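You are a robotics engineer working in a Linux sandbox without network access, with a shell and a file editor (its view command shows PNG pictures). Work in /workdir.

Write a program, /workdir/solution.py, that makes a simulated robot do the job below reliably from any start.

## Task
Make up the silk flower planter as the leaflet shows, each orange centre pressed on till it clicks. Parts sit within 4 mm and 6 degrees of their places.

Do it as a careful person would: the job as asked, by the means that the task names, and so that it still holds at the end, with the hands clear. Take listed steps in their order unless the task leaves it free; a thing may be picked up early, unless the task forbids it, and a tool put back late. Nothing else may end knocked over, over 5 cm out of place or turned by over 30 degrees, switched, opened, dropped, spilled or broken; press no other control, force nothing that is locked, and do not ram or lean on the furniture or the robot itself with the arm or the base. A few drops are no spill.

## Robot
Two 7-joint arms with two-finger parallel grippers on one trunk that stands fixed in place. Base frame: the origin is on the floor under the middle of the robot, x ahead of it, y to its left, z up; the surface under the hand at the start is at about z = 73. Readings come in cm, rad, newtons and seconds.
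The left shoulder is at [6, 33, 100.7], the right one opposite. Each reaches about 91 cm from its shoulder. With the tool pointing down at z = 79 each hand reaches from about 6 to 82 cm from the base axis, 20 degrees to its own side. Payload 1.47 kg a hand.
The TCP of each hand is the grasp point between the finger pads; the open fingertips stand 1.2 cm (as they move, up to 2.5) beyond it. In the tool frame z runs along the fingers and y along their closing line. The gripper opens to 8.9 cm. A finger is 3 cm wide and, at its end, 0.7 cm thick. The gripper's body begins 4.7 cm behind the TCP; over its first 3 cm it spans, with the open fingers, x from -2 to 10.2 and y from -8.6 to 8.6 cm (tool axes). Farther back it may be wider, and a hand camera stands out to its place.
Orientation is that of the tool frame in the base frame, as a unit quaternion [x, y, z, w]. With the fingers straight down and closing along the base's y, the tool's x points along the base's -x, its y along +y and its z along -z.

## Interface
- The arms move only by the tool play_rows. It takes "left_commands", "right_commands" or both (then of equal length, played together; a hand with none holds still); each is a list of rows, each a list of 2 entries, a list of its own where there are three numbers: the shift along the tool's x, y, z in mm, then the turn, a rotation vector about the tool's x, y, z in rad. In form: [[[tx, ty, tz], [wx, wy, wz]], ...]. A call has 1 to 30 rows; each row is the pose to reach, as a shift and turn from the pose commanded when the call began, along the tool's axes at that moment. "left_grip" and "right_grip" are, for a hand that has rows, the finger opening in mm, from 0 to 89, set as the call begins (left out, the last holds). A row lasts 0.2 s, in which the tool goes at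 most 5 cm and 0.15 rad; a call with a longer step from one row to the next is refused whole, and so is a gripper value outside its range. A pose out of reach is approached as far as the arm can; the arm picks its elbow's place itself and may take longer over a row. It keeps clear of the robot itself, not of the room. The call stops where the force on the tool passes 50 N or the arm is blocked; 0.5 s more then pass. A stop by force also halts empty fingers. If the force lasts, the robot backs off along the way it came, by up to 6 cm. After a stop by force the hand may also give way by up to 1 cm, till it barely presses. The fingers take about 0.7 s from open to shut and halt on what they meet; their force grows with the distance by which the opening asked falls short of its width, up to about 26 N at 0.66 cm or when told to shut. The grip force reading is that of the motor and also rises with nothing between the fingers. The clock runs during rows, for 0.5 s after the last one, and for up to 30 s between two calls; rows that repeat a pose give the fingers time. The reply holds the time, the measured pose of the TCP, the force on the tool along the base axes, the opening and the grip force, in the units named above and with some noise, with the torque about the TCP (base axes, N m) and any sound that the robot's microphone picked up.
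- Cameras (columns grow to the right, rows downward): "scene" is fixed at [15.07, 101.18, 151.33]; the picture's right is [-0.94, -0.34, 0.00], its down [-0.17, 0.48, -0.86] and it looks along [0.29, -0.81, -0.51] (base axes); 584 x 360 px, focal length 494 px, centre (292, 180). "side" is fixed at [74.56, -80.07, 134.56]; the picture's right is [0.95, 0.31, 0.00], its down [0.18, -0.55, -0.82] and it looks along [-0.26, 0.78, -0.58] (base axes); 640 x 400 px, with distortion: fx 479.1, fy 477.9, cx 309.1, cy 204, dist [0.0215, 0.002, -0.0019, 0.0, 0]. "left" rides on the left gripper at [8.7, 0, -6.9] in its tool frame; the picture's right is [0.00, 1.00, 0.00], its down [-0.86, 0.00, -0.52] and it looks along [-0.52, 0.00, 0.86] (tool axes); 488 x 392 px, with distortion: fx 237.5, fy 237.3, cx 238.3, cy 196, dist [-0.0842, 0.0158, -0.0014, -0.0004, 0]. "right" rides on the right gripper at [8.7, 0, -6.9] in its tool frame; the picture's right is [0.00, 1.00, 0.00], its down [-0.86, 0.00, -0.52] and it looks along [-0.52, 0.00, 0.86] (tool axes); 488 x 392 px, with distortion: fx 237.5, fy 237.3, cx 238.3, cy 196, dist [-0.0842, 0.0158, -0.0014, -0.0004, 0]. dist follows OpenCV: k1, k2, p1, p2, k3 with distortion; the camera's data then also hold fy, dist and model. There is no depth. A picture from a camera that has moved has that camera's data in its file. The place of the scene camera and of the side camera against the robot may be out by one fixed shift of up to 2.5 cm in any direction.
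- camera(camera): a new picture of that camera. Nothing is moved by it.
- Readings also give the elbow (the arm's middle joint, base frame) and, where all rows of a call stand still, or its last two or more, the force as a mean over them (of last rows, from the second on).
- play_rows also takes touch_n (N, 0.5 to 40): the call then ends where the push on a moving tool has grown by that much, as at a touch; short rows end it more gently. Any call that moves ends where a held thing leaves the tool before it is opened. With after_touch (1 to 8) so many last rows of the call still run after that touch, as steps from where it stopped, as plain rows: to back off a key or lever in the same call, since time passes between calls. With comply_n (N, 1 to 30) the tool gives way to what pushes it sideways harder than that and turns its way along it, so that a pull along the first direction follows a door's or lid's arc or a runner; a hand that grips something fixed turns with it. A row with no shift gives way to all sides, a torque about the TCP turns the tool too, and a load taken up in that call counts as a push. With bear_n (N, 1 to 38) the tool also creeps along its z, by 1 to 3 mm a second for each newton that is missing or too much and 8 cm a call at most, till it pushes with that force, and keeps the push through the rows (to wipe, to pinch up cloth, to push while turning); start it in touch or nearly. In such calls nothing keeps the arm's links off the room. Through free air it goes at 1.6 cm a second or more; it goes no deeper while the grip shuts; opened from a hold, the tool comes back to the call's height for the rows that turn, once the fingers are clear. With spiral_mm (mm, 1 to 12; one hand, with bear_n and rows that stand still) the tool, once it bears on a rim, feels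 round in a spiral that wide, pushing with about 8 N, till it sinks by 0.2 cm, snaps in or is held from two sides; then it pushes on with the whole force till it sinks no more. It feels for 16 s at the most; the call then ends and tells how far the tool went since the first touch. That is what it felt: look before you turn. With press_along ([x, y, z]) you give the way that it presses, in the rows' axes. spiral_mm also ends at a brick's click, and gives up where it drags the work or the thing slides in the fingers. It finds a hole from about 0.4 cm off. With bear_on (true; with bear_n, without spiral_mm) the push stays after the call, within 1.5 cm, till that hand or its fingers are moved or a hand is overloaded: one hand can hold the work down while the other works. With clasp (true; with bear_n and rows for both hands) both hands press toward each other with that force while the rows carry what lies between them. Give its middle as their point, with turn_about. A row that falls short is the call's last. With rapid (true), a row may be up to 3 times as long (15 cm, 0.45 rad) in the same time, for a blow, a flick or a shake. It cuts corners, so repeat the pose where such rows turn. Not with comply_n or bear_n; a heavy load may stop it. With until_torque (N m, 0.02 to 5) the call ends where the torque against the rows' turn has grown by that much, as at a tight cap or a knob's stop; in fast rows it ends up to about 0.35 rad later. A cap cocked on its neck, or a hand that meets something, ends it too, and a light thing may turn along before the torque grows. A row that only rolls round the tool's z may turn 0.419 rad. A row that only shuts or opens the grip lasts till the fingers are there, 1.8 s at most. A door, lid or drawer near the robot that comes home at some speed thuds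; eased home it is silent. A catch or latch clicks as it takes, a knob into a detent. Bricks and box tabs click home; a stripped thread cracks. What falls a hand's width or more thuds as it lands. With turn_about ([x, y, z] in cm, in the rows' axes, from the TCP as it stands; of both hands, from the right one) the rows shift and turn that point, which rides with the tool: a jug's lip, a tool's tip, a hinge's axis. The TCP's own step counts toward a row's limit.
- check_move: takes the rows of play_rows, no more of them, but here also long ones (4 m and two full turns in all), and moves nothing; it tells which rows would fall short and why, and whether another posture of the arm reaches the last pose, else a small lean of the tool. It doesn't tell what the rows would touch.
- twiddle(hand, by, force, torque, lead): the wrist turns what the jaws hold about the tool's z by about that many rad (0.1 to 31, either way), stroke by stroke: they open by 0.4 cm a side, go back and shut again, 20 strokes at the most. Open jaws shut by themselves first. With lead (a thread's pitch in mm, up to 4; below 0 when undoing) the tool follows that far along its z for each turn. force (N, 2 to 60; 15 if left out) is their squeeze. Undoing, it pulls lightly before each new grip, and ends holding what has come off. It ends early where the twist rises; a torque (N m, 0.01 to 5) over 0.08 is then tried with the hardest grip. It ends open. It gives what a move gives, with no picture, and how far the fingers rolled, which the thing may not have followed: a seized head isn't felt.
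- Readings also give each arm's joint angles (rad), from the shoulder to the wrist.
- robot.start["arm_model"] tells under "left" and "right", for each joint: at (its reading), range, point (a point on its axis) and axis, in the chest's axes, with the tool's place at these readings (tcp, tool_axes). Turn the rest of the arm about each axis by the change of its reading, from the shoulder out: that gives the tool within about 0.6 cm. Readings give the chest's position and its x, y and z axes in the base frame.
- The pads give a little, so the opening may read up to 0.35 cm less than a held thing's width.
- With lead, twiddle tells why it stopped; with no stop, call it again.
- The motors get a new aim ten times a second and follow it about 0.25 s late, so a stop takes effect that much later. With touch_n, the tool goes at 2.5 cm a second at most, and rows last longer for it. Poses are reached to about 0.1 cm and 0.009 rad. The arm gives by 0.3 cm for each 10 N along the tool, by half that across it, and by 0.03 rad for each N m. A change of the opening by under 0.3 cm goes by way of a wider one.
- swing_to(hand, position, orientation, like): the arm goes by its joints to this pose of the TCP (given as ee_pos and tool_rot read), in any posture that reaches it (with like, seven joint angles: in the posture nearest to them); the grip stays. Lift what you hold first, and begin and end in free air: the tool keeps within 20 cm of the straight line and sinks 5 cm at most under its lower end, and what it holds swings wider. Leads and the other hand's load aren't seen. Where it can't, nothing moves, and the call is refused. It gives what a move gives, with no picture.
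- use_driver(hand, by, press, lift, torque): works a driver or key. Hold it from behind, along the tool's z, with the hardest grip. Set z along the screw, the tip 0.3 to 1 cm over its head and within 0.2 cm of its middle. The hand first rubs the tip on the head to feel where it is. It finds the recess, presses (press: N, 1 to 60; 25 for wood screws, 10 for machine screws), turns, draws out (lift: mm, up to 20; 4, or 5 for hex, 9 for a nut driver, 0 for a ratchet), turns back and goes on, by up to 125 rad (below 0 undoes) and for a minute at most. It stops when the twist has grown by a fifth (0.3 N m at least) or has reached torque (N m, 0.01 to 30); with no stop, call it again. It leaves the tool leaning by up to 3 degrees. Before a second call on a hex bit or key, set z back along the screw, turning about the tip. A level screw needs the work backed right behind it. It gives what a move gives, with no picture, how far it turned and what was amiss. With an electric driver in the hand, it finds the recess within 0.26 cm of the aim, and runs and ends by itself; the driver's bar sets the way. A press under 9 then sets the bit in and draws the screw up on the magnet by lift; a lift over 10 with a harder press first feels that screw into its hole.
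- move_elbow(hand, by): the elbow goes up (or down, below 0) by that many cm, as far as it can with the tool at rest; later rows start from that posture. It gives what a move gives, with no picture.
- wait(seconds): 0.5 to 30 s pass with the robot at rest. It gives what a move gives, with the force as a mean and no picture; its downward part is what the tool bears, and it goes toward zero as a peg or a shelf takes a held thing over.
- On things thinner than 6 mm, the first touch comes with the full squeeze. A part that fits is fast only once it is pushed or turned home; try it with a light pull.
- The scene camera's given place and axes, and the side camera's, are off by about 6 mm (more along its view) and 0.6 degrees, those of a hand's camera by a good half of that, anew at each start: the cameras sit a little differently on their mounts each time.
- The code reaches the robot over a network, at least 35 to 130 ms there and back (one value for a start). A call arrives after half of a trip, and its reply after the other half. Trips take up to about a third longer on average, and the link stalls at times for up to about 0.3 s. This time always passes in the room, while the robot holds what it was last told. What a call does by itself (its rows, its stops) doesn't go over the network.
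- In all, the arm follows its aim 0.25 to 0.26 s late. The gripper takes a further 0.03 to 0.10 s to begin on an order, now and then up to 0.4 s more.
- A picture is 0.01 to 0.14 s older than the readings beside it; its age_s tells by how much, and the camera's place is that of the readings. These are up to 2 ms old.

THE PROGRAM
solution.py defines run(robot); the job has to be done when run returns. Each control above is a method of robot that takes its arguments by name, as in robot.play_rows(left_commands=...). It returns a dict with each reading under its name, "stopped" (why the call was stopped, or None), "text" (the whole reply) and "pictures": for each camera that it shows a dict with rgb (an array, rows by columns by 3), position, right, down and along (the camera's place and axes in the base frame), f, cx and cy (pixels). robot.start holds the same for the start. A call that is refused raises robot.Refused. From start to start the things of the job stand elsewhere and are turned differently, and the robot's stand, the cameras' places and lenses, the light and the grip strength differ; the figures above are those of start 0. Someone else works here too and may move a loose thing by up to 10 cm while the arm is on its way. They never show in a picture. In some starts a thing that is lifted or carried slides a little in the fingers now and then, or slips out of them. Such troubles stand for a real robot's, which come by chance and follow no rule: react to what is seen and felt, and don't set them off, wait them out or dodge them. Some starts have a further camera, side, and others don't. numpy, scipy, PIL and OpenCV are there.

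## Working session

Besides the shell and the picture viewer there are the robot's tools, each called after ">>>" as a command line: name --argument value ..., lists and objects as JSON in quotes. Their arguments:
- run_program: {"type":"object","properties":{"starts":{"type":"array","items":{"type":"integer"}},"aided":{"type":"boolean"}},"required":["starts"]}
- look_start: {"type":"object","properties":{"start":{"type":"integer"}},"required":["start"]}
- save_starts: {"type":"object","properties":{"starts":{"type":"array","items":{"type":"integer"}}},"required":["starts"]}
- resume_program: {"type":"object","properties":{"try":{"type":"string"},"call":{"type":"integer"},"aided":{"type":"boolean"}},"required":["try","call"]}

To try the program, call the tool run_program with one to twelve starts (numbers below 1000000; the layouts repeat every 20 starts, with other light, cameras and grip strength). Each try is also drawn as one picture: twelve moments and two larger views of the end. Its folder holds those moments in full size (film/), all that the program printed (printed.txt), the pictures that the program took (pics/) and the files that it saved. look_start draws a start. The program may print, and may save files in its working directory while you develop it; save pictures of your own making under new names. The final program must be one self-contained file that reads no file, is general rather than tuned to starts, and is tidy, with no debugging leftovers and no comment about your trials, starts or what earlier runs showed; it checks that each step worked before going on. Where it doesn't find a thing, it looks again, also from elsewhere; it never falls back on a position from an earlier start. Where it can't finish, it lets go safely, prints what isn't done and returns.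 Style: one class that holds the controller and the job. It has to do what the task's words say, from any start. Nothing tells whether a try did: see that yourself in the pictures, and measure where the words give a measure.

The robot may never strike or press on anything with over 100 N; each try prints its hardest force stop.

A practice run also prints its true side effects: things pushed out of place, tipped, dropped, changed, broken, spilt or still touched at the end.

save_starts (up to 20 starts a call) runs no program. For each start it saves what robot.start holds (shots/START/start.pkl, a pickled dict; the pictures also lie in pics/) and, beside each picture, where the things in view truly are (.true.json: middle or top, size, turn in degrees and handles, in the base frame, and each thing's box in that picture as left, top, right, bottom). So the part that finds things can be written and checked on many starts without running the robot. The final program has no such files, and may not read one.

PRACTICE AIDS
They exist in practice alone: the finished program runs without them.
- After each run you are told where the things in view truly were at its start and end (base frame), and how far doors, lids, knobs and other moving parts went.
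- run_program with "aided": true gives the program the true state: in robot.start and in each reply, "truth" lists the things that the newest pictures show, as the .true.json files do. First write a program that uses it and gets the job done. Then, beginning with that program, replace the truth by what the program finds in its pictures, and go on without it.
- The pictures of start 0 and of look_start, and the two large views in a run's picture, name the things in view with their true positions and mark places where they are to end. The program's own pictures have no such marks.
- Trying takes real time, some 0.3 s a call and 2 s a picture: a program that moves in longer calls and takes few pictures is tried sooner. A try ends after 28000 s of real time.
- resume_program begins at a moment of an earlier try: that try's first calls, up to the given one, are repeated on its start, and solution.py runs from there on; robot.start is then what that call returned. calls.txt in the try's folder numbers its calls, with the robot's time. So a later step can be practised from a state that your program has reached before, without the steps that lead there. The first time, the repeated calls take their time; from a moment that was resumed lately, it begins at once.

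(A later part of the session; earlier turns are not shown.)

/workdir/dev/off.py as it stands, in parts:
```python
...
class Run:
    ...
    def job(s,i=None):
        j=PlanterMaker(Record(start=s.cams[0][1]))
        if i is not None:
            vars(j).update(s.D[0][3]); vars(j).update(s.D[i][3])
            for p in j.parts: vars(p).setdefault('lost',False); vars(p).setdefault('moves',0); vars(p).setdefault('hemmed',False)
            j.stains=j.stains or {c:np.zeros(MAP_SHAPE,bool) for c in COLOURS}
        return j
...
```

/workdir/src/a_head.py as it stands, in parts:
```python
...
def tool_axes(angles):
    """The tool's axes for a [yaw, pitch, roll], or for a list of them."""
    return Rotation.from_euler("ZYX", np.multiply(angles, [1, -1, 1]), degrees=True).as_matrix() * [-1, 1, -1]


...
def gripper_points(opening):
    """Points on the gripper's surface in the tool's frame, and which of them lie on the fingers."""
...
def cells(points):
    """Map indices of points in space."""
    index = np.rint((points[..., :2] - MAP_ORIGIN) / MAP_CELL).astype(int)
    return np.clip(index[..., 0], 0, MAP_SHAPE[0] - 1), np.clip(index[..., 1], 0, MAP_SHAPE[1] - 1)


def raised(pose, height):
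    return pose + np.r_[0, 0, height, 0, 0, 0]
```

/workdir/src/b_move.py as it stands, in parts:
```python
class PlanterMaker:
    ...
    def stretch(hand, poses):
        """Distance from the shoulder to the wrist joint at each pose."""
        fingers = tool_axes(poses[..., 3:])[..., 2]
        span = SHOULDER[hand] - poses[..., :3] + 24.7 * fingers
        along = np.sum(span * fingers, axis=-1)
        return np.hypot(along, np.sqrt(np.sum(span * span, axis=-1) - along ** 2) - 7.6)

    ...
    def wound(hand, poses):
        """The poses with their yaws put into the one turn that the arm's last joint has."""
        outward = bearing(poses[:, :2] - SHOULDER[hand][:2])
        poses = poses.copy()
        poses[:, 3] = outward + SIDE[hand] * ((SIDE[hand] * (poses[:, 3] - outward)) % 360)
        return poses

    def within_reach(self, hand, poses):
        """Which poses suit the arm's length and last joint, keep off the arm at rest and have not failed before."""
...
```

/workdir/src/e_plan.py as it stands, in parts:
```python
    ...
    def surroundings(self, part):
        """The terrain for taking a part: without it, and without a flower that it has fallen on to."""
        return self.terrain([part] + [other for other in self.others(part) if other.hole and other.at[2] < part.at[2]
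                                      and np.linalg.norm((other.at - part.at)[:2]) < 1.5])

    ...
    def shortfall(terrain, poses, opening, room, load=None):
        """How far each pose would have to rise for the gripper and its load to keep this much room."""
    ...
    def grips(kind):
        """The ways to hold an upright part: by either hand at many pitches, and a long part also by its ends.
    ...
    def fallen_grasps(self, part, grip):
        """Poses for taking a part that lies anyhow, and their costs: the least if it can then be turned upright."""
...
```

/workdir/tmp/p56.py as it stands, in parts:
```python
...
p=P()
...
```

```bash
cd /workdir && W=520 python dev/summ.py 033 | cut -c1-600
```

```text
== 033_start2030 #767 t1215 24 plans | The planter is made up.
  #97 bow ['bow'] [45.7 4. 73.] right 0 0 | 3 probes: [-0.04 0.04]-0.19 [-0.06 0.02]-0.17 [-0.04 0.05]-3.22
  #183 leaf ['yellow'] [46.4 18.1 73.] right 0 0 | 3 probes: [0.06 -0.08]-3.41 [-0.07 0.02]-3.4 [0.01 0.15]-7.04
  #211 leaf ['purple'] [56.1 16.6 73.] right 0 0 | #234 pic44 MISHAP the green leaf could not be taken to its place | #255 pic50 BLOB leaf [76.4 20.1 75.1] 1506 3 | WAYS [(0 0.0 0.84) (180 1.2 0.76) (180 2.6 0.7) (0 0.0 0.84) (1 0.0 0.84)] | FOUND leaf [76.5 20.3 73.] tilt 0 None 0.84 TRUE ([-0.1, -0.0], 0.0, 'yaw', 89.1, 'tilt', 0)
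  #292 calyx ['yellow'] [37.9 18.1 73.] right 0 0 | #308 pic58 SABOTAGE calyx [1. 0.2 16.9] -39 | #311 pic58 MISHAP the green calyx slipped out of the fingers | #330 pic64 BLOB calyx [60.3 -7.8 85.2] 37 3 | WAYS [(0 11.1 'yellow' 0.63) (180 12.6 0.57) (0 11.4 0.54) (0 11.1 'yellow' 0.63) (5 11.1 0.64)] | #340 pic67 BLOB calyx [59.7 -9.7 85.4] 16 3 | WAYS [(0 11.1 'yellow' 0.61) (0 11.2 0.54) (180 12.4 0.53) (0 11.1 'yellow' 0.61) (9 11.1 0.61)] | #351 pic70 BLOB calyx [75.2 -12.6 74.6] 9 3 | WAYS [(180 5.2 0.18) (70 4.4 0.18) (70 4.4 0.16) (180 5.2 0.18) (130 4.4 0.
  #392 large ['yellow'] [80.7 -33.2 73.] right 24 0 | STEM leaf [0.07 -0.12 -0.] 0.75 ([-0.1, 0.0], 7.1, 'yaw', -0.9, 'tilt', 0) | STEM leaf [0.01 -0. 0.] 0.7 ([-0.1, -0.1], 7.1, 'yaw', 0.1, 'tilt', 0) | STEM leaf [0.04 0.07 -0.] 0.62 ([-0.1, -0.1], 7.1, 'yaw', 0.1, 'tilt', 0) | #454 pic83 MISHAP the large would not go into its place | #484 pic89 BLOB large [43.4 2.6 75.2] 2488 3 | WAYS [(0 0.0 0.83) (180 1.8 0.66) (70 2.1 0.61) (0 0.0 0.83) (0 0.0 0.83)] | FOUND large [43.3 2.5 73.] tilt 0 None 0.83 TRUE ([-0.1, -0.0], 0.0, 'yaw', 58.1, 'tilt', 0) | 10 probes: [0.11 
  #505 large ['pink'] [64.7 -29.1 73.] right 0 0 | pic95 slip [0.18 -0.27 0.] w 5.64
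  #522 large ['purple'] [47.3 -25.1 73.] right 0 0 | #536 pic97 SABOTAGE large [-3.7 -12.8 15.7] 26 | #539 pic97 MISHAP the purple large slipped out of the fingers | #558 pic103 BLOB large [51.6 -25.1 74.9] 2075 3 | WAYS [(0 0.0 0.79) (180 1.8 0.66) (70 2.1 0.62) (0 0.0 0.79) (161 3.0 0.84)] | FOUND large [51.4 -25.3 76.] tilt 161 None 0.84 TRUE ([-0.1, -0.0], -0.4, 'yaw', -59.9, 'tilt', 157)
  #558 large [] [51.4 -25.3 76.] right 0 0 | CHECK joint 6 at its end | NO WAY right [35. 7. 95. -20. 0. 0.] [40. 11. 95. -90. 0. 0.] 3 | CHECK joint 6, 7 at its end | NO WAY right [40. 5. 97. -90. -2. 0.] [45. 6. 95. -170. 0. 0.] 3 | NO WAY right [40. 5. 97. -90. -2. 0.] [39. 5. 97. -170. -2. 0.] 3 | NO WAY right [40. 5. 97. -90. -2. 0.] [45. 8. 95. -155. 0. 0.] 3 | NO WAY right [39. 6. 84. -100. 12. 0.] [39. 5. 84. -190. 12. 0.] 3 | NO WAY right [39. 6. 84. -100. 12. 0.] [37. 6. 86. -190. 10. 0.] 3 | CHECK joint 5, 6 at its end | NO WAY right [39. 6. 84. -1
  #614 small ['purple'] [56.4 -26.1 73.] right -16 0 | #628 pic114 SABOTAGE small [-1.4 -18.4 15.1] 39 | #631 pic114 MISHAP the purple small slipped out of the fingers | #650 pic120 BLOB small [57.2 -26. 75.] 908 3 | WAYS [(0 0.0 0.83) (180 2.9 0.74) (70 1.3 0.74) (0 0.0 0.83) (2 0.0 0.83)] | FOUND small [57.3 -25.9 73.] tilt 0 None 0.83 TRUE ([-0.1, 0.0], 0.0, 'yaw', -48.9, 'tilt', 0)
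  #743 centre ['purple'] [41.9 -41.4 73.] right 0 0 | FINAL 15 parts; pin leaf yaw-2, yel leaf yaw0, pur leaf yaw0
== 033_start2067 #454 t733 11 plans | Stopped because the green calyx could not be taken to its place. Steps not done: calyx, large, small, centre.
  #203 leaf ['purple'] [75.8 32.1 73.] left -31 0 | 3 probes: [0.03 -0.03]-3.41 [0.01 0.06]-3.41 [-0.05 -0.21]-6.98
  #272 calyx ['purple'] [57.2 14.3 73.] left 0 0 | #287 pic53 SABOTAGE calyx [-0. -9.4 17.1] 30 | #290 pic53 MISHAP the green calyx slipped out of the fingers | #309 pic59 BLOB calyx [65.6 12.4 74.] 254 3 | WAYS [(180 0.8 0.81) (0 0.0 0.79) (180 2.5 0.65) (180 0.8 0.81) (177 1.0 0.82)] | FOUND calyx [65.7 12.4 73.9] tilt 180 None 0.81 TRUE ([0.0, 0.0], 0.0, 'yaw', -37.4, 'tilt', 180)
  #331 calyx ['pink'] [51.3 33.3 73.] left 16 0 | #353 pic65 MISHAP the green calyx could not be taken to its place | #372 pic71 BLOB calyx [65.6 12.4 74.3] 350 3 | WAYS [(180 0.8 0.81) (0 0.0 0.8) (180 2.5 0.66) (180 0.8 0.81) (179 1.1 0.82)] | FOUND calyx [65.7 12.4 73.9] tilt 180 None 0.81 TRUE ([0.0, 0.0], 0.0, 'yaw', -37.4, 'tilt', 180) | #372 pic71 MISHAP the green calyx could not be taken to its place | #392 pic77 BLOB calyx [65.6 12.4 74.4] 373 3 | WAYS [(180 0.8 0.82) (0 0.0 0.8) (180 2.5 0.65) (180 0.8 0.82) (175 1.0 0.82)] | FOUND calyx [65.7 12.4 73.9]
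== 033_start2086 #661 t1064 25 plans | The planter is made up.
  #105 large [] [63.6 -4.4 73.] right 8 0 | #120 pic26 SABOTAGE large [-19.3 -14. 7.5] 58 | #123 pic26 MISHAP the purple large slipped out of the fingers | #148 pic32 BLOB large [33.7 -10.3 75.1] 2521 3 | WAYS [(0 0.0 0.84) (180 2.8 0.75) (180 1.8 0.66) (0 0.0 0.84) (0 0.0 0.84)] | FOUND large [33.6 -10.3 73.] tilt 0 None 0.84 TRUE ([-0.0, 0.0], 0.0, 'yaw', 71.0, 'tilt', 0)
  #164 bow ['bow'] [47.6 9.5 73.] left 0 90 | pic37 slip [0. -0.21 0.] w 7.16
  #272 leaf ['purple'] [36. 13.5 73.] right 0 0 | 7 probes: [0.07 0.23]-3.47 [-0. -0.18]-3.49 [-0.05 0.13]-3.51 [0.13 0.02]-7.08
  #313 leaf [] [64.8 25.5 73.] left -45 12 | DRAW 1 4.4 [1. 3.9] | #325 pic58 STOP stopped in row 6 (left hand): the held thing left the tool; the commanded pose is now the measured one | #325 pic58 MISHAP the green leaf slipped out of the fingers | #344 pic64 BLOB leaf [64.7 25.5 74.4] 977 3 | WAYS [(0 0.0 0.84) (180 1.2 0.7) (72 0.9 0.51) (0 0.0 0.84) (0 0.1 0.84)] | FOUND leaf [64.7 25.5 73.] tilt 0 None 0.84 TRUE ([-0.0, -0.0], 0.0, 'yaw', 2.0, 'tilt', 0)
  #344 leaf ['pink'] [64.7 25.5 73.] left -31 0 | 5 probes: [0.02 -0.06]-3.43 [0.06 0.02]-3.41 [0.04 0.07]-3.42 [-0.07 0.01]-7.02
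  #377 calyx ['pink'] [40.3 31.1 73.] left 0 0 | #391 pic70 SABOTAGE calyx [2.4 10. 17.7] 50 | #394 pic70 MISHAP the green calyx slipped out of the fingers | #413 pic76 BLOB calyx [62.7 22.1 74.] 325 3 | WAYS [(0 0.0 0.8) (180 0.8 0.7) (70 1.2 0.59) (0 0.0 0.8) (1 0.0 0.81)] | FOUND calyx [62.9 22.1 73.] tilt 0 None 0.8 TRUE ([-0.0, 0.1], 0.0, 'yaw', 82.0, 'tilt', 0)
  #434 calyx ['yellow'] [62.9 22.1 73.] left -16 0 | pic82 slip [0.26 -0.19 0.] w 3.29
  #452 calyx ['purple'] [32.8 37.5 73.] left 24 0 | #455 pic83 MISHAP the green calyx is not where it was | #473 pic89 BLOB calyx [32.8 37.3 74.3] 417 3 | WAYS [(0 0.0 0.75) (180 0.8 0.7) (70 1.2 0.63) (0 0.0 0.75) (1 0.0 0.75)] | FOUND calyx [32.7 37.4 73.] tilt 0 None 0.75 TRUE ([-0.0, 0.1], 0.0, 'yaw', -72.0, 'tilt', 0)
  #473 calyx ['purple'] [32.7 37.4 73.] left 24 0 | pic92 slip [0.25 -0.17 0.] w 3.26
  #549 small ['yellow'] [34.1 22.5 73.] left 0 0 | pic106 slip [-0.02 -0.23 0.] w 3.95
  #640 centre ['yellow'] [44.8 -18.5 73.] right 0 0 | FINAL 15 parts; pin leaf yaw0, yel leaf yaw0, pur leaf yaw1
== 033_start2101 #463 t820 13 plans | Stopped because the green calyx could not be taken to its place. Steps not done: calyx, large, small, centre.
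  #298 calyx ['yellow'] [55.7 -8.2 73.] right 0 0 | #314 pic60 SABOTAGE calyx [-1.3 -0.7 16.3] -23 | #317 pic60 MISHAP the green calyx slipped out of the fingers | #335 pic66 BLOB calyx [64.9 -4. 78.7] 2469 3 | WAYS [(0 4.7 0.73) (180 5.5 0.63) (70 5.9 0.62) (0 4.7 0.73) (25 5.2 0.78)] | FOUND calyx [65. -4.5 78.2] tilt 25 None 0.78 TRUE ([-0.1, -0.1], 4.3, 'yaw', -5.9, 'tilt', 26)
  #335 calyx ['purple'] [57.3 27.7 73.] left 24 0 | #354 pic69 MISHAP the green calyx could not be taken to its place | #377 pic75 BLOB calyx [64.9 -4.1 78.4] 567 3 | WAYS [(0 4.7 0.68) (70 5.9 0.61) (70 5.9 0.61) (0 4.7 0.68) (29 5.2 0.76)] | FOUND calyx [64.9 -4.5 78.2] tilt 29 None 0.76 TRUE ([0.0, -0.1], 4.3, 'yaw', -5.9, 'tilt', 26) | #377 pic75 MISHAP the green calyx could not be taken to its place | #398 pic81 BLOB calyx [64.9 -4.1 78.4] 564 3 | WAYS [(0 4.7 0.68) (70 5.9 0.62) (70 5.9 0.62) (0 4.7 0.68) (32 5.2 0.77)] | FOUND calyx [64.9 -4.5 78.2] tilt 32 N
== 033_start2143 #728 t1195 17 plans | Stopped because the purple small could not be taken to its place. Steps not done: small, centre.
  #103 calyx [] [63.9 12.8 73.] left 0 0 | #120 pic26 SABOTAGE calyx [-17.3 -20.3 3.] -48 | #123 pic26 MISHAP the green calyx slipped out of the fingers | #149 pic32 BLOB calyx [40.2 -11.3 74.2] 381 3 | WAYS [(0 0.0 0.8) (180 0.8 0.66) (70 1.2 0.56) (0 0.0 0.8) (0 0.0 0.8)] | FOUND calyx [40.2 -11.4 73.] tilt 0 None 0.8 TRUE ([-0.0, -0.0], 0.0, 'yaw', -53.3, 'tilt', 0)
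  #238 leaf ['yellow'] [37.6 40.8 73.] left 0 0 | 4 probes: [0.04 -0.03]-3.41 [0.05 0.03]-3.4 [-0.07 0.02]-3.4 [-0.01 -0.18]-7.03
  #292 leaf ['pink'] [48.4 40.2 73.] left 16 0 | pic56 review leaf pink -5.5 0.76 TRUE ([0.1, 0.0], 7.1, 'yaw', -4.3, 'tilt', 0) | #322 pic56 STRAIGHTEN leaf pink -5.5 left [50.75302767 18.28670152 83.18857076 2.2522111 45. 0.] 0.1 | 3 probes: [0.07 -0.01]-3.46 [-0.01 0.01]-3.46 [0.06 -0.13]-4.5
  #388 large ['pink'] [45.3 -19.6 73.] left -8 0 | 4 probes: [0.04 -0.12]-0.16 [0.01 -0.]-0.12 [-0.13 -0.06]-0.14 [0.06 0.12]-2.54
  #476 small ['purple'] [33.5 -15. 73.] left 0 0 | #494 pic82 SABOTAGE small [2. -8.7 17.2] 28 | #497 pic82 MISHAP the purple small slipped out of the fingers | #523 pic88 BLOB small [57.2 1.9 89.] 18 3 | WAYS [(0 12.9 'purple' 0.05) (70 6.0 0.03) (70 6.0 0.03) (0 12.9 'purple' 0.05) (21 12.8 0.07)] | #555 pic95 BLOB small [70.8 15.4 79.8] 18 3 | WAYS [(70 1.3 0.32) (70 1.3 0.3) (70 1.3 0.29) (70 1.3 0.11) (56 1.0 0.35)] | #565 pic98 BLOB small [68.8 -7.6 78.8] 17 3 | WAYS [(70 1.3 0.57) (70 1.3 0.57) (70 1.3 0.57) (70 1.3 0.57) (92 4.4 0.67)] | FOUND small [69.6 -
  #565 small ['yellow'] [39.9 8.7 73.] left 0 0 | #582 pic101 MISHAP the purple small could not be taken to its place | #602 pic107 BLOB small [69.9 13.9 80.4] 91 3 | WAYS [(0 0.0 0.0) (180 1.9 0.0) (70 1.3 0.0) (0 0.0 0.0) (90 1.9 0.0)] | #612 pic110 BLOB small [68.8 -7.7 79.] 150 3 | WAYS [(70 1.3 0.58) (70 1.3 0.58) (70 1.3 0.58) (70 1.3 0.58) (91 4.4 0.68)] | FOUND small [69.6 -7.2 77.4] tilt 91 None 0.68 TRUE ([-13.8, 8.1], 12.9, 'yaw', -86.3, 'tilt', 0) | #612 pic110 MISHAP the purple small could not be taken to its place | #633 pic116 BLOB small [69.9 13.9 
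== 033_start2178 #792 t1256 26 plans | The planter is made up.
  #260 calyx ['pink'] [41.6 15.2 73.] right 0 0 | #276 pic53 SABOTAGE calyx [-9.3 15.4 11.3] 57 | #279 pic53 MISHAP the green calyx slipped out of the fingers | #305 pic59 BLOB calyx [53.9 8. 76.1] 776 3 | WAYS [(0 2.5 0.73) (180 3.7 0.67) (70 2.9 0.6) (0 2.5 0.73) (5 2.6 0.73)] | FOUND calyx [53.9 8.1 75.6] tilt 0 None 0.73 TRUE ([0.0, 0.0], 2.6, 'yaw', 19.3, 'tilt', 0)
  #305 calyx [] [53.9 8.1 75.6] right 0 0 | #339 pic66 BLOB calyx [51. -3. 74.3] 402 3 | WAYS [(0 0.0 0.8) (180 0.8 0.66) (70 1.2 0.59) (0 0.0 0.8) (176 1.5 0.81)] | FOUND calyx [51. -3. 73.] tilt 0 None 0.8 TRUE ([0.0, -0.0], 0.0, 'yaw', 14.3, 'tilt', 0)
  #423 large ['yellow'] [36.9 -33.5 73.] right 0 0 | #436 pic81 STOP stopped in row 4 (right hand): the held thing left the tool; the commanded pose is now the measured one | #438 pic81 SABOTAGE large [-20.3 -17.9 7.8] -35 | #441 pic81 MISHAP the yellow large slipped out of the fingers | #461 pic87 BLOB large [38.1 -32.2 75.2] 2531 3 | WAYS [(0 0.0 0.83) (180 2.9 0.75) (180 1.8 0.68) (0 0.0 0.83) (1 0.0 0.83)] | FOUND large [37.9 -32.4 73.] tilt 0 None 0.83 TRUE ([0.1, -0.0], 0.0, 'yaw', 68.3, 'tilt', 0)
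  #524 small ['purple'] [64.4 -36.4 73.] right 0 0 | #539 pic99 SABOTAGE small [3.4 -10. 18.6] 58 | #542 pic99 MISHAP the purple small slipped out of the fingers | #561 pic105 BLOB small [66.8 -19. 87.8] 60 3 | WAYS [(70 13.9 0.43) (70 13.9 0.42) (70 13.9 0.4) (70 13.9 0.43) (83 15.0 0.54)] | #572 pic108 BLOB small [75.2 -23.7 81.2] 113 3 | WAYS [(70 5.9 0.59) (70 5.9 0.59) (70 5.9 0.57) (70 5.9 0.59) (82 5.0 0.66)] | #582 pic111 BLOB small [75.1 -17.3 88.9] 16 3 | WAYS [(70 1.3 0.0) (70 1.3 0.0) (70 18.5 0.0) (70 1.3 0.0) (73 6.4 0.34)] | FOUND small [76.5 -26.8 78.
  #582 small ['yellow'] [39.2 -3.9 73.] right 0 0 | #600 pic114 MISHAP the purple small could not be taken to its place | #621 pic120 BLOB small [73. -12.4 73.7] 113 3 | WAYS [(70 1.3 0.22) (70 1.3 0.21) (70 1.3 0.19) (70 1.3 0.0) (80 1.6 0.2)] | #631 pic123 BLOB small [69.1 -16.1 82.9] 2234 3 | WAYS [(70 12.4 0.35) (70 12.4 0.34) (180 14.0 0.32) (70 12.4 0.31) (45 14.2 0.52)] | #641 pic126 BLOB small [73.9 -7.5 83.4] 209 3 | WAYS [(0 0.0 0.0) (180 1.9 0.0) (70 1.3 0.0) (0 0.0 0.0) (180 1.9 0.0)] | FOUND small [67.2 -18.2 87.3] tilt 45 None 0.52 TRUE ([-0.4, 0.1], 1
  #641 small [] [67.2 -18.2 87.3] right 0 0 | #677 pic133 BLOB small [46. -5.5 74.9] 991 3 | WAYS [(0 0.0 0.82) (70 1.3 0.73) (70 1.3 0.73) (0 0.0 0.82) (0 0.0 0.82)] | FOUND small [45.9 -5.5 73.] tilt 0 None 0.82 TRUE ([0.1, -0.0], 0.0, 'yaw', 9.3, 'tilt', 0)
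  #697 centre ['pink'] [47.3 -19.1 73.] left 0 0 | pic139 last look 0.0 1.0 | #706 pic139 MISHAP the orange centre is not where it was | #727 pic145 BLOB centre [46.3 -13.1 74.4] 137 3 | WAYS [(0 0.0 0.82) (180 2.5 0.7) (90 0.7 0.59) (0 0.0 0.83) (1 0.0 0.82)] | FOUND centre [46.2 -13.1 73.] tilt 0 None 0.83 TRUE None
  #769 centre ['purple'] [34.8 -44.3 73.] right 0 0 | FINAL 15 parts; pin leaf yaw0, yel leaf yaw-1, pur leaf yaw-1
== 033_start2199 #721 t1202 20 plans | Stopped because the yellow small could not be taken to its place. Steps not done: small, centre.
  #89 calyx [] [68.7 12.4 73.] left 0 0 | #105 pic26 SABOTAGE calyx [2.4 7.3 9.4] -46 | #108 pic26 MISHAP the green calyx slipped out of the fingers | #127 pic32 BLOB calyx [61.7 9.4 77.8] 1075 3 | WAYS [(0 4.7 0.77) (180 5.5 0.6) (70 5.9 0.57) (0 4.7 0.78) (2 4.8 0.79)] | FOUND calyx [61.7 9.4 77.7] tilt 0 None 0.78 TRUE ([0.1, 0.0], 4.8, 'yaw', 70.7, 'tilt', 0)
  #127 calyx [] [61.7 9.4 77.7] left 0 0 | #163 pic39 BLOB calyx [40.5 -0.4 74.2] 377 3 | WAYS [(0 0.0 0.79) (180 0.8 0.62) (70 1.2 0.58) (0 0.0 0.79) (2 0.0 0.79)] | FOUND calyx [40.5 -0.3 73.] tilt 0 None 0.79 TRUE ([0.1, 0.1], 0.0, 'yaw', 76.7, 'tilt', 0)
  #163 bow ['bow'] [55.5 27.4 73.] left 0 0 | 3 probes: [0.05 -0.]-0.03 [0.02 0.11]-0.15 [-0.04 0.23]-3.19
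  #380 large ['pink'] [55.4 -19.9 73.] left 8 0 | #394 pic75 SABOTAGE large [-0.8 5.8 17.] -26 | #397 pic75 MISHAP the pink large slipped out of the fingers | #415 pic81 BLOB large [58.3 9.8 78.6] 5009 3 | WAYS [(70 6.8 0.82) (70 6.8 0.82) (70 6.8 0.82) (70 6.8 0.82) (69 6.7 0.82)] | FOUND large [59.1 9. 79.7] tilt 70 None 0.82 TRUE ([-0.3, 0.2], 3.1, 'yaw', 10.7, 'tilt', 72)
  #415 large [] [59.1 9. 79.7] left 0 0 | #452 pic88 BLOB large [41.5 -0. 75.1] 2570 3 | WAYS [(0 0.0 0.83) (180 2.9 0.73) (180 1.8 0.64) (0 0.0 0.83) (3 0.1 0.83)] | FOUND large [41.4 0.1 73.] tilt 0 None 0.83 TRUE ([0.1, 0.1], 0.0, 'yaw', -33.3, 'tilt', 0)
  #452 large ['pink'] [41.4 0.1 73.] left 0 0 | pic91 slip [0.01 -0.21 0.] w 5.33
  #495 large ['purple'] [41.3 -9.6 73.] left 0 0 | pic98 review leaf pink 11.2 0.76 TRUE ([0.1, -0.0], 7.1, 'yaw', 11.7, 'tilt', 0) | #516 pic98 STRAIGHTEN leaf pink 11.2 left [55.2994972 11.10771602 83.16932215 0.25156582 45. 0.] 3.6
  #566 small ['yellow'] [49.1 0.9 73.] right 0 0 | #584 pic107 SABOTAGE small [2.3 -1.1 17.7] 43 | #587 pic107 MISHAP the yellow small slipped out of the fingers | #606 pic113 BLOB small [62.3 -0. 87.7] 296 3 | WAYS [(70 14.3 0.41) (0 13.5 0.4) (70 14.3 0.4) (70 14.3 0.4) (12 13.8 0.41)] | #616 pic116 BLOB small [73.7 -8.9 79.5] 160 3 | WAYS [(70 1.3 0.6) (70 1.3 0.59) (70 1.3 0.58) (70 1.3 0.56) (90 4.4 0.67)] | FOUND small [74.6 -11.2 77.4] tilt 90 None 0.67 TRUE ([-13.8, 12.4], 13.3, 'yaw', 19.7, 'tilt', 15) | #616 pic116 MISHAP the yellow small could not be tak
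== 033_start2214 #803 t1314 20 plans | Stopped because the green calyx could not be taken to its place. Steps not done: calyx, large, small, centre.
  #209 leaf ['yellow'] [30.9 26.6 72.9] left -16 0 | 3 probes: [-0.06 0.01]-3.43 [-0.03 -0.13]-3.4 [-0. 0.15]-7.18
  #246 leaf ['pink'] [51.2 29. 72.9] right -31 0 | 6 probes: [0.02 -0.12]-3.4 [-0.01 0.2]-3.41 [-0.12 0.]-3.41 [0.13 0.09]-6.94
  #311 leaf ['purple'] [39. 4.5 72.9] right 0 0 | pic50 review bow bow 1.0 0.54 TRUE None
  #338 calyx ['yellow'] [29. -0.6 72.9] right 0 0 | #356 pic52 SABOTAGE calyx [3.1 -0.6 16.2] 34 | #359 pic52 MISHAP the green calyx slipped out of the fingers | #377 pic58 BLOB calyx [37.7 -6. 75.8] 980 3 | WAYS [(70 1.2 0.63) (0 1.1 0.62) (70 1.2 0.62) (70 1.2 0.62) (68 1.6 0.72)] | FOUND calyx [36.7 -6.4 74.5] tilt 68 None 0.72 TRUE ([0.1, 0.0], 0.1, 'yaw', 85.4, 'tilt', 32)
  #398 calyx [] [36.7 -6.4 74.5] right 0 0 | pic61 last look 0.0 1.0 | #401 pic61 MISHAP the green calyx is not where it was | #425 pic67 BLOB calyx [37.7 4.6 74.6] 413 3 | WAYS [(70 1.2 0.64) (70 1.2 0.64) (70 1.2 0.64) (70 1.2 0.64) (59 1.4 0.71)] | FOUND calyx [37.2 4.6 74.4] tilt 59 None 0.71 TRUE ([-0.0, 0.1], 0.1, 'yaw', 45.4, 'tilt', 31)
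  #425 large [] [39. 4.5 72.9] right 0 0 | #429 pic68 MISHAP the purple large is not where it was | #456 pic74 BLOB large [39.8 4. 74.7] 1197 3 | WAYS [(0 0.0 0.58) (70 2.1 0.51) (70 2.1 0.5) (0 0.0 0.58) (6 0.1 0.58)] | #467 pic77 BLOB large [65.7 3.1 79.8] 29 3 | WAYS [(70 2.1 0.35) (70 2.1 0.33) (180 1.8 0.28) (70 2.1 0.0) (130 3.3 0.19)] | FOUND large [39. 4.3 72.9] tilt 0 None 0.58 TRUE ([-0.0, 0.1], 0.0, 'yaw', -34.6, 'tilt', 0)
  #467 large [] [39. 4.3 72.9] right 0 0 | #482 pic79 SABOTAGE large [16.1 -6.5 5.2] -34 | #485 pic79 MISHAP the purple large slipped out of the fingers | #511 pic85 BLOB large [39.2 0.8 75.] 1456 3 | WAYS [(0 0.0 0.56) (70 2.1 0.5) (70 2.1 0.5) (0 0.0 0.56) (1 0.0 0.57)] | #522 pic88 BLOB large [62.6 -17.9 80.2] 479 3 | WAYS [(70 2.1 0.6) (70 2.1 0.57) (70 2.1 0.56) (70 2.1 0.45) (91 3.7 0.51)] | #531 pic91 BLOB large [73.3 -26.6 73.3] 12 3 | WAYS [(0 0.0 0.0) (180 1.8 0.0) (70 2.1 0.0) (0 0.0 0.22) (111 5.3 -0.06)] | FOUND large [38.6 1.2 72.9] tilt 0 Non
  #548 calyx [] [37.2 4.6 74.4] right 0 0 | pic94 last look 0.0 1.0 | #552 pic94 MISHAP the green calyx is not where it was | #571 pic100 BLOB calyx [36.4 -6.6 74.7] 518 3 | WAYS [(0 1.0 0.68) (180 2.2 0.65) (70 1.2 0.63) (0 1.0 0.68) (21 1.1 0.72)] | FOUND calyx [36.2 -6.8 74.] tilt 21 None 0.72 TRUE ([0.0, -0.0], 0.3, 'yaw', -74.6, 'tilt', 19)
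  #571 large [] [37.5 -5.9 72.9] right 0 0 | #575 pic101 MISHAP the purple large is not where it was | #597 pic107 BLOB large [38. -5.4 74.7] 1117 3 | WAYS [(0 0.0 0.59) (70 2.1 0.51) (70 2.1 0.51) (0 0.0 0.56) (5 0.1 0.56)] | #607 pic110 BLOB large [63.8 -18.7 78.] 105 3 | WAYS [(70 2.1 0.65) (70 2.1 0.61) (70 2.1 0.59) (70 2.1 0.55) (80 3.6 0.55)] | FOUND large [37.4 -5.9 72.9] tilt 0 None 0.56 TRUE ([0.0, 0.0], 0.0, 'yaw', 17.4, 'tilt', 0)
  #607 large [] [37.4 -5.9 72.9] right 0 0 | pic112 last look 0.38 0.0
  #625 calyx [] [36.2 -6.8 74.] left 0 0 | pic113 last look 0.0 1.0 | #632 pic113 MISHAP the green calyx is not where it was | #658 pic119 BLOB calyx [36.2 2.9 74.6] 439 3 | WAYS [(70 1.2 0.67) (70 1.2 0.67) (70 1.2 0.67) (70 1.2 0.67) (72 1.4 0.7)] | FOUND calyx [35.6 3. 74.1] tilt 70 None 0.67 TRUE ([0.1, 0.0], 0.7, 'yaw', 66.4, 'tilt', 5)
  #682 calyx ['yellow'] [32.9 11.1 72.9] left 0 0 | #702 pic125 MISHAP the green calyx could not be taken to its place | #721 pic131 BLOB calyx [36.2 2.9 74.6] 467 3 | WAYS [(70 1.2 0.67) (70 1.2 0.67) (70 1.2 0.67) (70 1.2 0.68) (72 1.4 0.71)] | FOUND calyx [35.6 3.1 74.1] tilt 70 None 0.68 TRUE ([0.1, -0.0], 0.7, 'yaw', 66.4, 'tilt', 5) | #721 pic131 MISHAP the green calyx could not be taken to its place | #741 pic137 BLOB calyx [36.2 2.9 74.6] 462 3 | WAYS [(70 1.2 0.68) (70 1.2 0.68) (70 1.2 0.68) (70 1.2 0.68) (73 1.4 0.71)] | FOUND calyx [35.6 3. 74.1] tilt 70
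```

```bash
cd /workdir && python - <<'E'
import glob,re,os,collections
n=0; tot=collections.Counter()
for f in sorted(glob.glob('runs/*/log.txt')):
    L=open(f).read().splitlines(); n+=1
    plan=''
    for i,l in enumerate(L):
        if l.startswith('PLAN'): plan=l; tot[l.split()[1]]+=1
        if 'slipped out' in l and l.startswith('MISHAP') and not any('SABOTAGE' in x for x in L[max(0,i-6):i]):
            prev=[x for x in L[max(0,i-6):i] if x.startswith('  #')][-2:]
            fnd=next((x for x in L[i:i+120] if 'FOUND' in x),'')
            print(f[5:-8],re.sub(' +',' ',plan[5:70]),'||',re.sub(' +',' ',prev[-1])[:75] if prev else '','||',re.sub(' +',' ',fnd)[:60])
print(n,tot)
E
```

```text
016_start487 leaf ['yellow'] [41.3 36. 73. ] left -8 0 ||  #244 t419 l n3 [57.36, 6.71, 86.37] F [-0.3, -0.5, -0.6] w 0.0  ||  FOUND leaf [57.6 3.6 73. ] tilt 0 None 0.52 TRUE ([-1.1, 2.
016_start487 leaf ['purple'] [48.1 14.9 73. ] left 0 0 ||  #340 t590 l n6 [48.37, 14.68, 78.65] F [0.5, 0.3, 0.2] w 0.02  ||  FOUND leaf [47.3 12.8 73.9] tilt 71 None 0.72 TRUE ([0.1, 0
016_start487 leaf [] [47.3 12.8 73.9] left 0 90 ||  #365 t632 l n6 [46.53, 11.76, 77.53] F [-0.9, -3.2, 9.0] w 1.77 stopped in ||  FOUND leaf [46. 15.2 73. ] tilt 0 None 0.82 TRUE ([-0.0, 0.
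018_start507 calyx ['yellow'] [51.3 33.3 72.9] left 8 0 ||  #370 t638 l n3 [56.77, 20.23, 84.98] F [-0.2, -0.3, 0.8] w 0.0  ||  FOUND calyx [50.9 29.5 73.8] tilt 180 None 0.8 TRUE ([0.0, 
021_start1029 leaf [] [81.5 25.2 73. ] left -45 38 ||  #270 t503 l n6 [77.64, 25.22, 77.24] F [0.9, 0.0, 0.5] w 0.0 stopped in ro ||  FOUND leaf [84.5 19.7 73. ] tilt 0 None 0.82 TRUE ([-0.1, 0
021_start865 leaf ['yellow'] [77.8 24.9 73. ] left -16 0 ||  #355 t604 l n3 [74.99, 20.47, 87.97] F [0.3, -0.1, 0.2] w 0.01  ||  FOUND leaf [77.8 25.4 73. ] tilt 0 None 0.85 TRUE ([-0.0, -
025_start1409 bow ['bow'] [46.6 -4.9 73.3] left 0 90 ||  #175 t286 l n18 [54.99, -5.25, 81.57] F [-0.4, 0.6, 0.3] w 5.89 {'touch_n' ||  FOUND bow [56.4 -1.7 78.1] tilt 85 None 0.71 TRUE None
025_start1433 leaf ['yellow'] [43. 32.6 72.9] left 0 0 ||  #210 t358 l n6 [42.93, 32.63, 78.64] F [-0.6, 0.9, 0.2] w 0.7  ||  FOUND leaf [43.3 32.3 72.9] tilt 0 None 0.84 TRUE ([-0.1, -
026_start1448 centre ['purple'] [49.4 -0.1 73.1] right 0 0 ||  #676 t1020 r n3 [66.06, -19.22, 90.92] F [-0.2, -0.1, 0.1] w 0.39 {'right_ ||  FOUND centre [ 66.8 -19.3 86. ] tilt 32 None 0.63 TRUE None
026_start1492 calyx ['yellow'] [35.4 24.4 72.9] left 0 0 ||  #329 t572 l n3 [47.15, 12.72, 86.48] F [0.3, -0.7, -0.2] w 2.12  ||  FOUND calyx [41.5 22.3 73.8] tilt 180 None 0.8 TRUE ([0.0, 
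027_start1549 leaf [] [81.5 25.2 72.9] left -38 38 ||  #292 t579 l n3 [66.21, 23.53, 81.79] F [0.0, -0.8, 0.2] w 2.11  ||  FOUND leaf [81.1 19.6 74.3] tilt 170 None 0.82 TRUE ([0.1, 
033_start2086 leaf [] [64.8 25.5 73. ] left -45 12 ||  #325 t562 l n6 [65.03, 29.09, 78.91] F [0.7, 1.2, 0.4] w 2.13 stopped in r ||  FOUND leaf [64.7 25.5 73. ] tilt 0 None 0.84 TRUE ([-0.0, -
120 Counter({'leaf': 389, 'calyx': 290, 'stem': 288, 'large': 285, 'centre': 268, 'small': 262, 'bow': 113, 'drop': 19})
```

```bash
cd /workdir && python - <<'E'
import glob,re,os,collections
for f in sorted(glob.glob('runs/*/log.txt')):
    L=open(f).read().splitlines()
    plan=''
    for i,l in enumerate(L):
        if l.startswith('PLAN'): plan=l
        if 'left the tool' in l:
            print(f[5:-8],re.sub(' +',' ',plan[5:70]),'||',re.sub(' +',' ',l)[:110], 'SAB' if any('SABOTAGE' in x for x in L[max(0,i-4):i+4]) else '')
E
```

```text
014_start178 calyx purple [41.6 15.3 73. ] right 0 0 True 0.3 ||  #242 t498 r n17 [51.38, 1.71, 85.06] F [2.0, -1.0, 1.1] w 0.01 stopped in row 8 (right hand): the held thing  
016_start487 leaf ['yellow'] [41.3 36. 73. ] left -8 0 ||  #243 t418 l n14 [57.39, 6.84, 86.27] F [0.8, -0.7, -0.6] w 0.0 stopped in row 7 (left hand): the held thing l 
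016_start487 leaf [] [47.3 12.8 73.9] left 0 90 ||  #365 t632 l n6 [46.53, 11.76, 77.53] F [-0.9, -3.2, 9.0] w 1.77 stopped in row 4 (left hand): the held thing  
018_start507 calyx ['yellow'] [51.3 33.3 72.9] left 8 0 ||  #369 t637 l n17 [56.77, 19.83, 85.16] F [-1.5, -1.6, 0.6] w 0.0 stopped in row 7 (left hand): the held thing  
021_start1029 leaf [] [81.5 25.2 73. ] left -45 38 ||  #270 t503 l n6 [77.64, 25.22, 77.24] F [0.9, 0.0, 0.5] w 0.0 stopped in row 4 (left hand): the held thing lef 
021_start865 leaf ['yellow'] [77.8 24.9 73. ] left -16 0 ||  #354 t603 l n26 [74.97, 20.47, 88.02] F [-0.2, -0.4, 0.4] w 0.01 stopped in row 8 (left hand): the held thing 
025_start1409 bow ['bow'] [46.6 -4.9 73.3] left 0 90 ||  #175 t286 l n18 [54.99, -5.25, 81.57] F [-0.4, 0.6, 0.3] w 5.89 {'touch_n': 5} stopped in row 9 (left hand):  
026_start1492 calyx ['yellow'] [35.4 24.4 72.9] left 0 0 ||  #328 t571 l n14 [47.28, 12.58, 86.56] F [0.2, -0.7, 0.9] w 2.12 stopped in row 8 (left hand): the held thing  
027_start1549 leaf [] [81.5 25.2 72.9] left -38 38 ||  #291 t577 l n25 [66.17, 23.41, 81.88] F [-0.4, 0.1, 1.2] w 2.11 stopped in row 8 (left hand): the held thing  
033_start2086 leaf [] [64.8 25.5 73. ] left -45 12 ||  #325 t562 l n6 [65.03, 29.09, 78.91] F [0.7, 1.2, 0.4] w 2.13 stopped in row 6 (left hand): the held thing le 
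033_start2178 large ['yellow'] [ 36.9 -33.5 73. ] right 0 0 ||  #436 t725 r n4 [44.62, -26.31, 82.82] F [-0.3, -1.1, 0.1] w 4.57 stopped in row 4 (right hand): the held thin SAB
```

```bash
cd /workdir && cat dev/off.py && cat dev/pic.py | head -30 && ls runs/033_start2067 && python dev/pic.py 2>&1 | tail -3
```

```text
import sys; sys.path.insert(0,'/workdir/dev')
from pic import *
from core import *
import core,time
np.set_printoptions(suppress=True,precision=2,linewidth=200)
class Run:
    def __init__(s,name):
        s.dir=R(name); s.L=load(s.dir); s.cams=[]; last=next(r for n,nm,kw,r in s.L if 'left_ee_pos' in r)
        for n,nm,kw,r in s.L:
            if 'left_ee_pos' in r: last=r
            if nm=='camera': s.cams.append((kw['camera'],{**last,**r}))
        s.D=[]
        try:
            with open(s.dir+'/dump.pkl','rb') as f:
                while True: s.D.append(pickle.load(f))
        except (EOFError,FileNotFoundError): pass
    def job(s,i=None):
        j=PlanterMaker(Record(start=s.cams[0][1]))
        if i is not None:
            vars(j).update(s.D[0][3]); vars(j).update(s.D[i][3])
            for p in j.parts: vars(p).setdefault('lost',False); vars(p).setdefault('moves',0); vars(p).setdefault('hemmed',False)
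            j.stains=j.stains or {c:np.zeros(MAP_SHAPE,bool) for c in COLOURS}
        return j
    def view(s,j,k):
        h,r=s.cams[k]; keep=j.hand,j.reading; j.hand=h; j.reading=r; j.robot=Record(camera=lambda camera:r); v=j.photograph(); j.hand,j.reading=keep; v.rgb=np.exp(v.log)-6; return v
"""python dev/pic.py RUN ncols zoom x0,y0,x1,y1 pic pic ...  -> tmp/a.png"""
import sys; sys.path.insert(0,'/workdir/dev')
from vis import *; from rec import load
import glob
def pics(run):
    return [r['pictures'][kw['camera']] for n,name,kw,r in load(run) if name=='camera']
def R(s): return sorted(glob.glob(f'/workdir/runs/*{s}'))[-1]
if __name__=='__main__':
    n=int(sys.argv[1]); z=float(sys.argv[2]); b=[int(v) for v in sys.argv[3].split(',')]; ims=[]
    for a in sys.argv[4:]:
        if 'start' in a: P=pics(R(a)); continue
        im=P[int(a)]['rgb'][b[1]:b[3],b[0]:b[2]]; im=cv2.resize(im,None,fx=z,fy=z,interpolation=cv2.INTER_CUBIC); cv2.putText(im,a,(3,14),0,0.5,(255,255,255)); ims.append(im)
    save('/workdir/tmp/a.png',tile(ims,n).astype(np.float32),0.75)
calls.txt
dump.pkl
film
film.png
log.txt
pics
printed.txt
rec.pkl
solution.py
    n=int(sys.argv[1]); z=float(sys.argv[2]); b=[int(v) for v in sys.argv[3].split(',')]; ims=[]
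          ~~~~~~~~^^^
IndexError: list index out of range
```

View /workdir/runs/033_start2067/film.png

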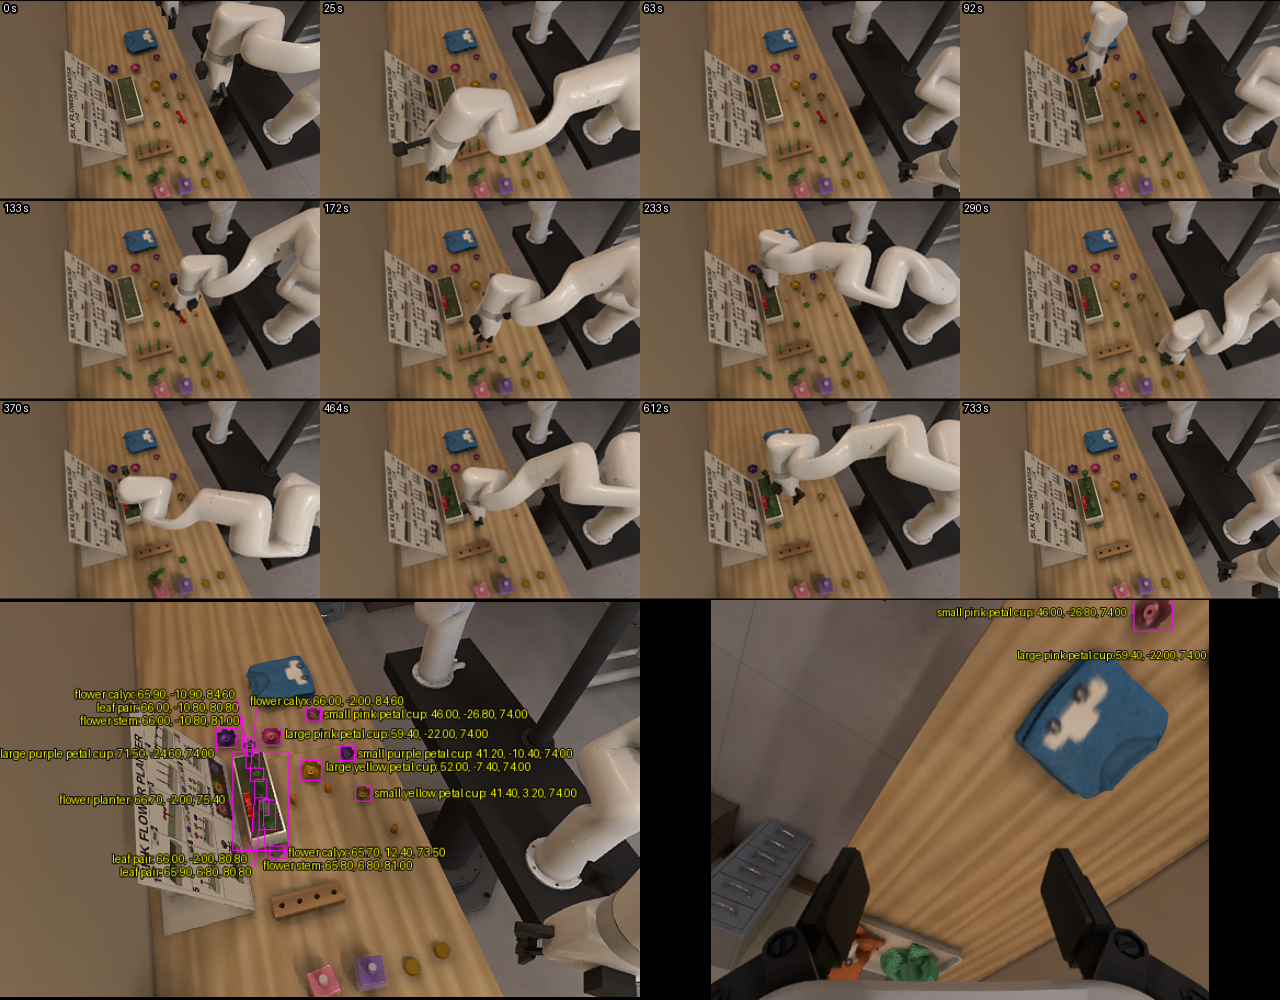

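```bash
cd /workdir && cat > tmp/t70.py <<'E'
import sys; sys.path.insert(0,'/workdir/dev')
from off import *
r=Run('033_start2067')
idx=[i for i,d in enumerate(r.D) if d[0]=='examine']
j=r.job(idx[1])
part=[p for p in j.parts if p.kind=='calyx' and p.lost][0]
part.at=np.array([65.7,12.4,73.9]); part.axes=np.diag([1.,-1,-1]); part.lost=False; part.hemmed=True
T=j.surroundings(part)
print(j.planter, j.table)
for grip in j.grips('calyx'):
    if grip.pitch: continue
    poses,costs=j.fallen_grasps(part,grip)
    poses=j.wound(grip.hand,poses)
    able=j.within_reach(grip.hand,poses)&j.within_reach(grip.hand,raised(poses,3.5))
    sf=np.max([j.shortfall(T,poses,o,0) for o in (grip.width,grip.opening)],axis=0)
    print(grip.hand,len(poses),able.sum(),(sf<=0).sum())
    for k in np.argsort(sf)[:5]: print('  any',poses[k],round(sf[k],2),able[k],j.stretch(grip.hand,poses[k]).round(1))
    for k in np.argsort(sf+100*~able)[:8]:
        pts,f=gripper_points(grip.opening); w=poses[k,:3]+pts@tool_axes(poses[k,3:]).T; ix=cells(w)
        s=np.where(f,T[0][ix],T[1][ix]+0.3)-w[:,2]; m=s.argmax()
        print('  able',poses[k],round(sf[k],2),able[k],pts[m],w[m],(s>0).sum())
E
python tmp/t70.py
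```

```text
namespace(at=array([66.68, -2.01, 73.01]), yaw=np.float64(-179.63734663887405)) 73.01226148173726
left 312 247 0
  any [ 65.79  13.59  75.87  90.   -56.     0.  ] 2.11 True 53.2
  any [ 65.79  13.13  76.05  90.   -45.     0.  ] 3.0 True 52.7
  any [ 66.09  13.53  75.87  75.   -56.     0.  ] 3.27 True 58.8
  any [ 65.61  12.68  76.14 270.    35.     0.  ] 3.29 True 52.5
  any [ 65.79  12.68  76.14  90.   -35.     0.  ] 3.29 True 52.7
  able [ 65.79  13.59  75.87  90.   -56.     0.  ] 2.11 True [1.5  2.33 2.34] [63.47 10.81 75.81] 15
  able [ 65.79  13.13  76.05  90.   -45.     0.  ] 3.0 True [1.5  2.33 2.34] [63.47 10.41 75.46] 10
  able [ 66.09  13.53  75.87  75.   -56.     0.  ] 3.27 True [ 0.   -3.08  2.34] [68.56 10.86 74.56] 42
  able [ 65.61  12.68  76.14 270.    35.     0.  ] 3.29 True [-0.75  2.33  2.34] [67.94 10.73 74.66] 39
  able [ 65.79  12.68  76.14  90.   -35.     0.  ] 3.29 True [0.75 2.33 2.34] [63.47 10.73 74.66] 28
  able [66.4  13.44 75.84 60.    0.    0.  ] 4.34 True [ 1.5  -3.08  2.34] [68.32 10.6  73.5 ] 46
  able [ 65.15  13.53  75.84 120.     0.     0.  ] 4.34 True [1.5  3.08 2.34] [63.24 10.69 73.5 ] 35
  able [66.08 12.87 75.84 60.    0.    0.  ] 4.48 True [ 1.5  -2.33  2.34] [67.34 10.41 73.5 ] 72
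right 312 64 0
  any [  65.79   13.59   75.87 -270.    -56.      0.  ] 2.11 False 84.3
  any [  65.79   13.13   76.05 -270.    -45.      0.  ] 3.0 False 80.9
  any [  66.09   13.53   75.87 -285.    -56.      0.  ] 3.27 False 88.1
  any [ 65.61  12.68  76.14 -90.    35.     0.  ] 3.29 False 77.6
  any [  65.79   12.68   76.14 -270.    -35.      0.  ] 3.29 False 77.7
  able [  65.77   13.02   76.08 -105.    -15.      0.  ] 6.47 True [-3.23  1.04 -6.6 ] [65.53  8.08 81.62] 69
  able [  65.95   12.97   76.08 -285.     15.      0.  ] 6.47 True [ 3.23 -2.08 -6.6 ] [66.71  7.77 81.62] 73
  able [  66.09   12.89   76.08 -300.     15.      0.  ] 7.07 True [ 2.98 -3.12 -5.9 ] [66.59  7.52 81.01] 87
  able [  65.93   12.98   76.08 -120.    -15.      0.  ] 7.07 True [-2.98  3.12 -5.9 ] [66.43  7.61 81.01] 90
  able [  65.12   12.84   76.05 -210.    -45.      0.  ] 7.77 True [-0.75  2.33  2.34] [64.93 10.27 73.87] 90
  able [  65.5    12.62   76.14 -210.    -35.      0.  ] 7.85 True [-0.75  2.33  2.34] [64.97 10.24 73.8 ] 96
  able [ 65.41  12.46  76.14 -30.    35.     0.  ] 7.85 True [ 0.75 -2.33  2.34] [64.88 10.09 73.8 ] 97
  able [  64.71   13.07   75.87 -210.    -56.      0.  ] 8.22 True [-1.5   3.08  2.34] [64.13  9.86 73.32] 79
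```

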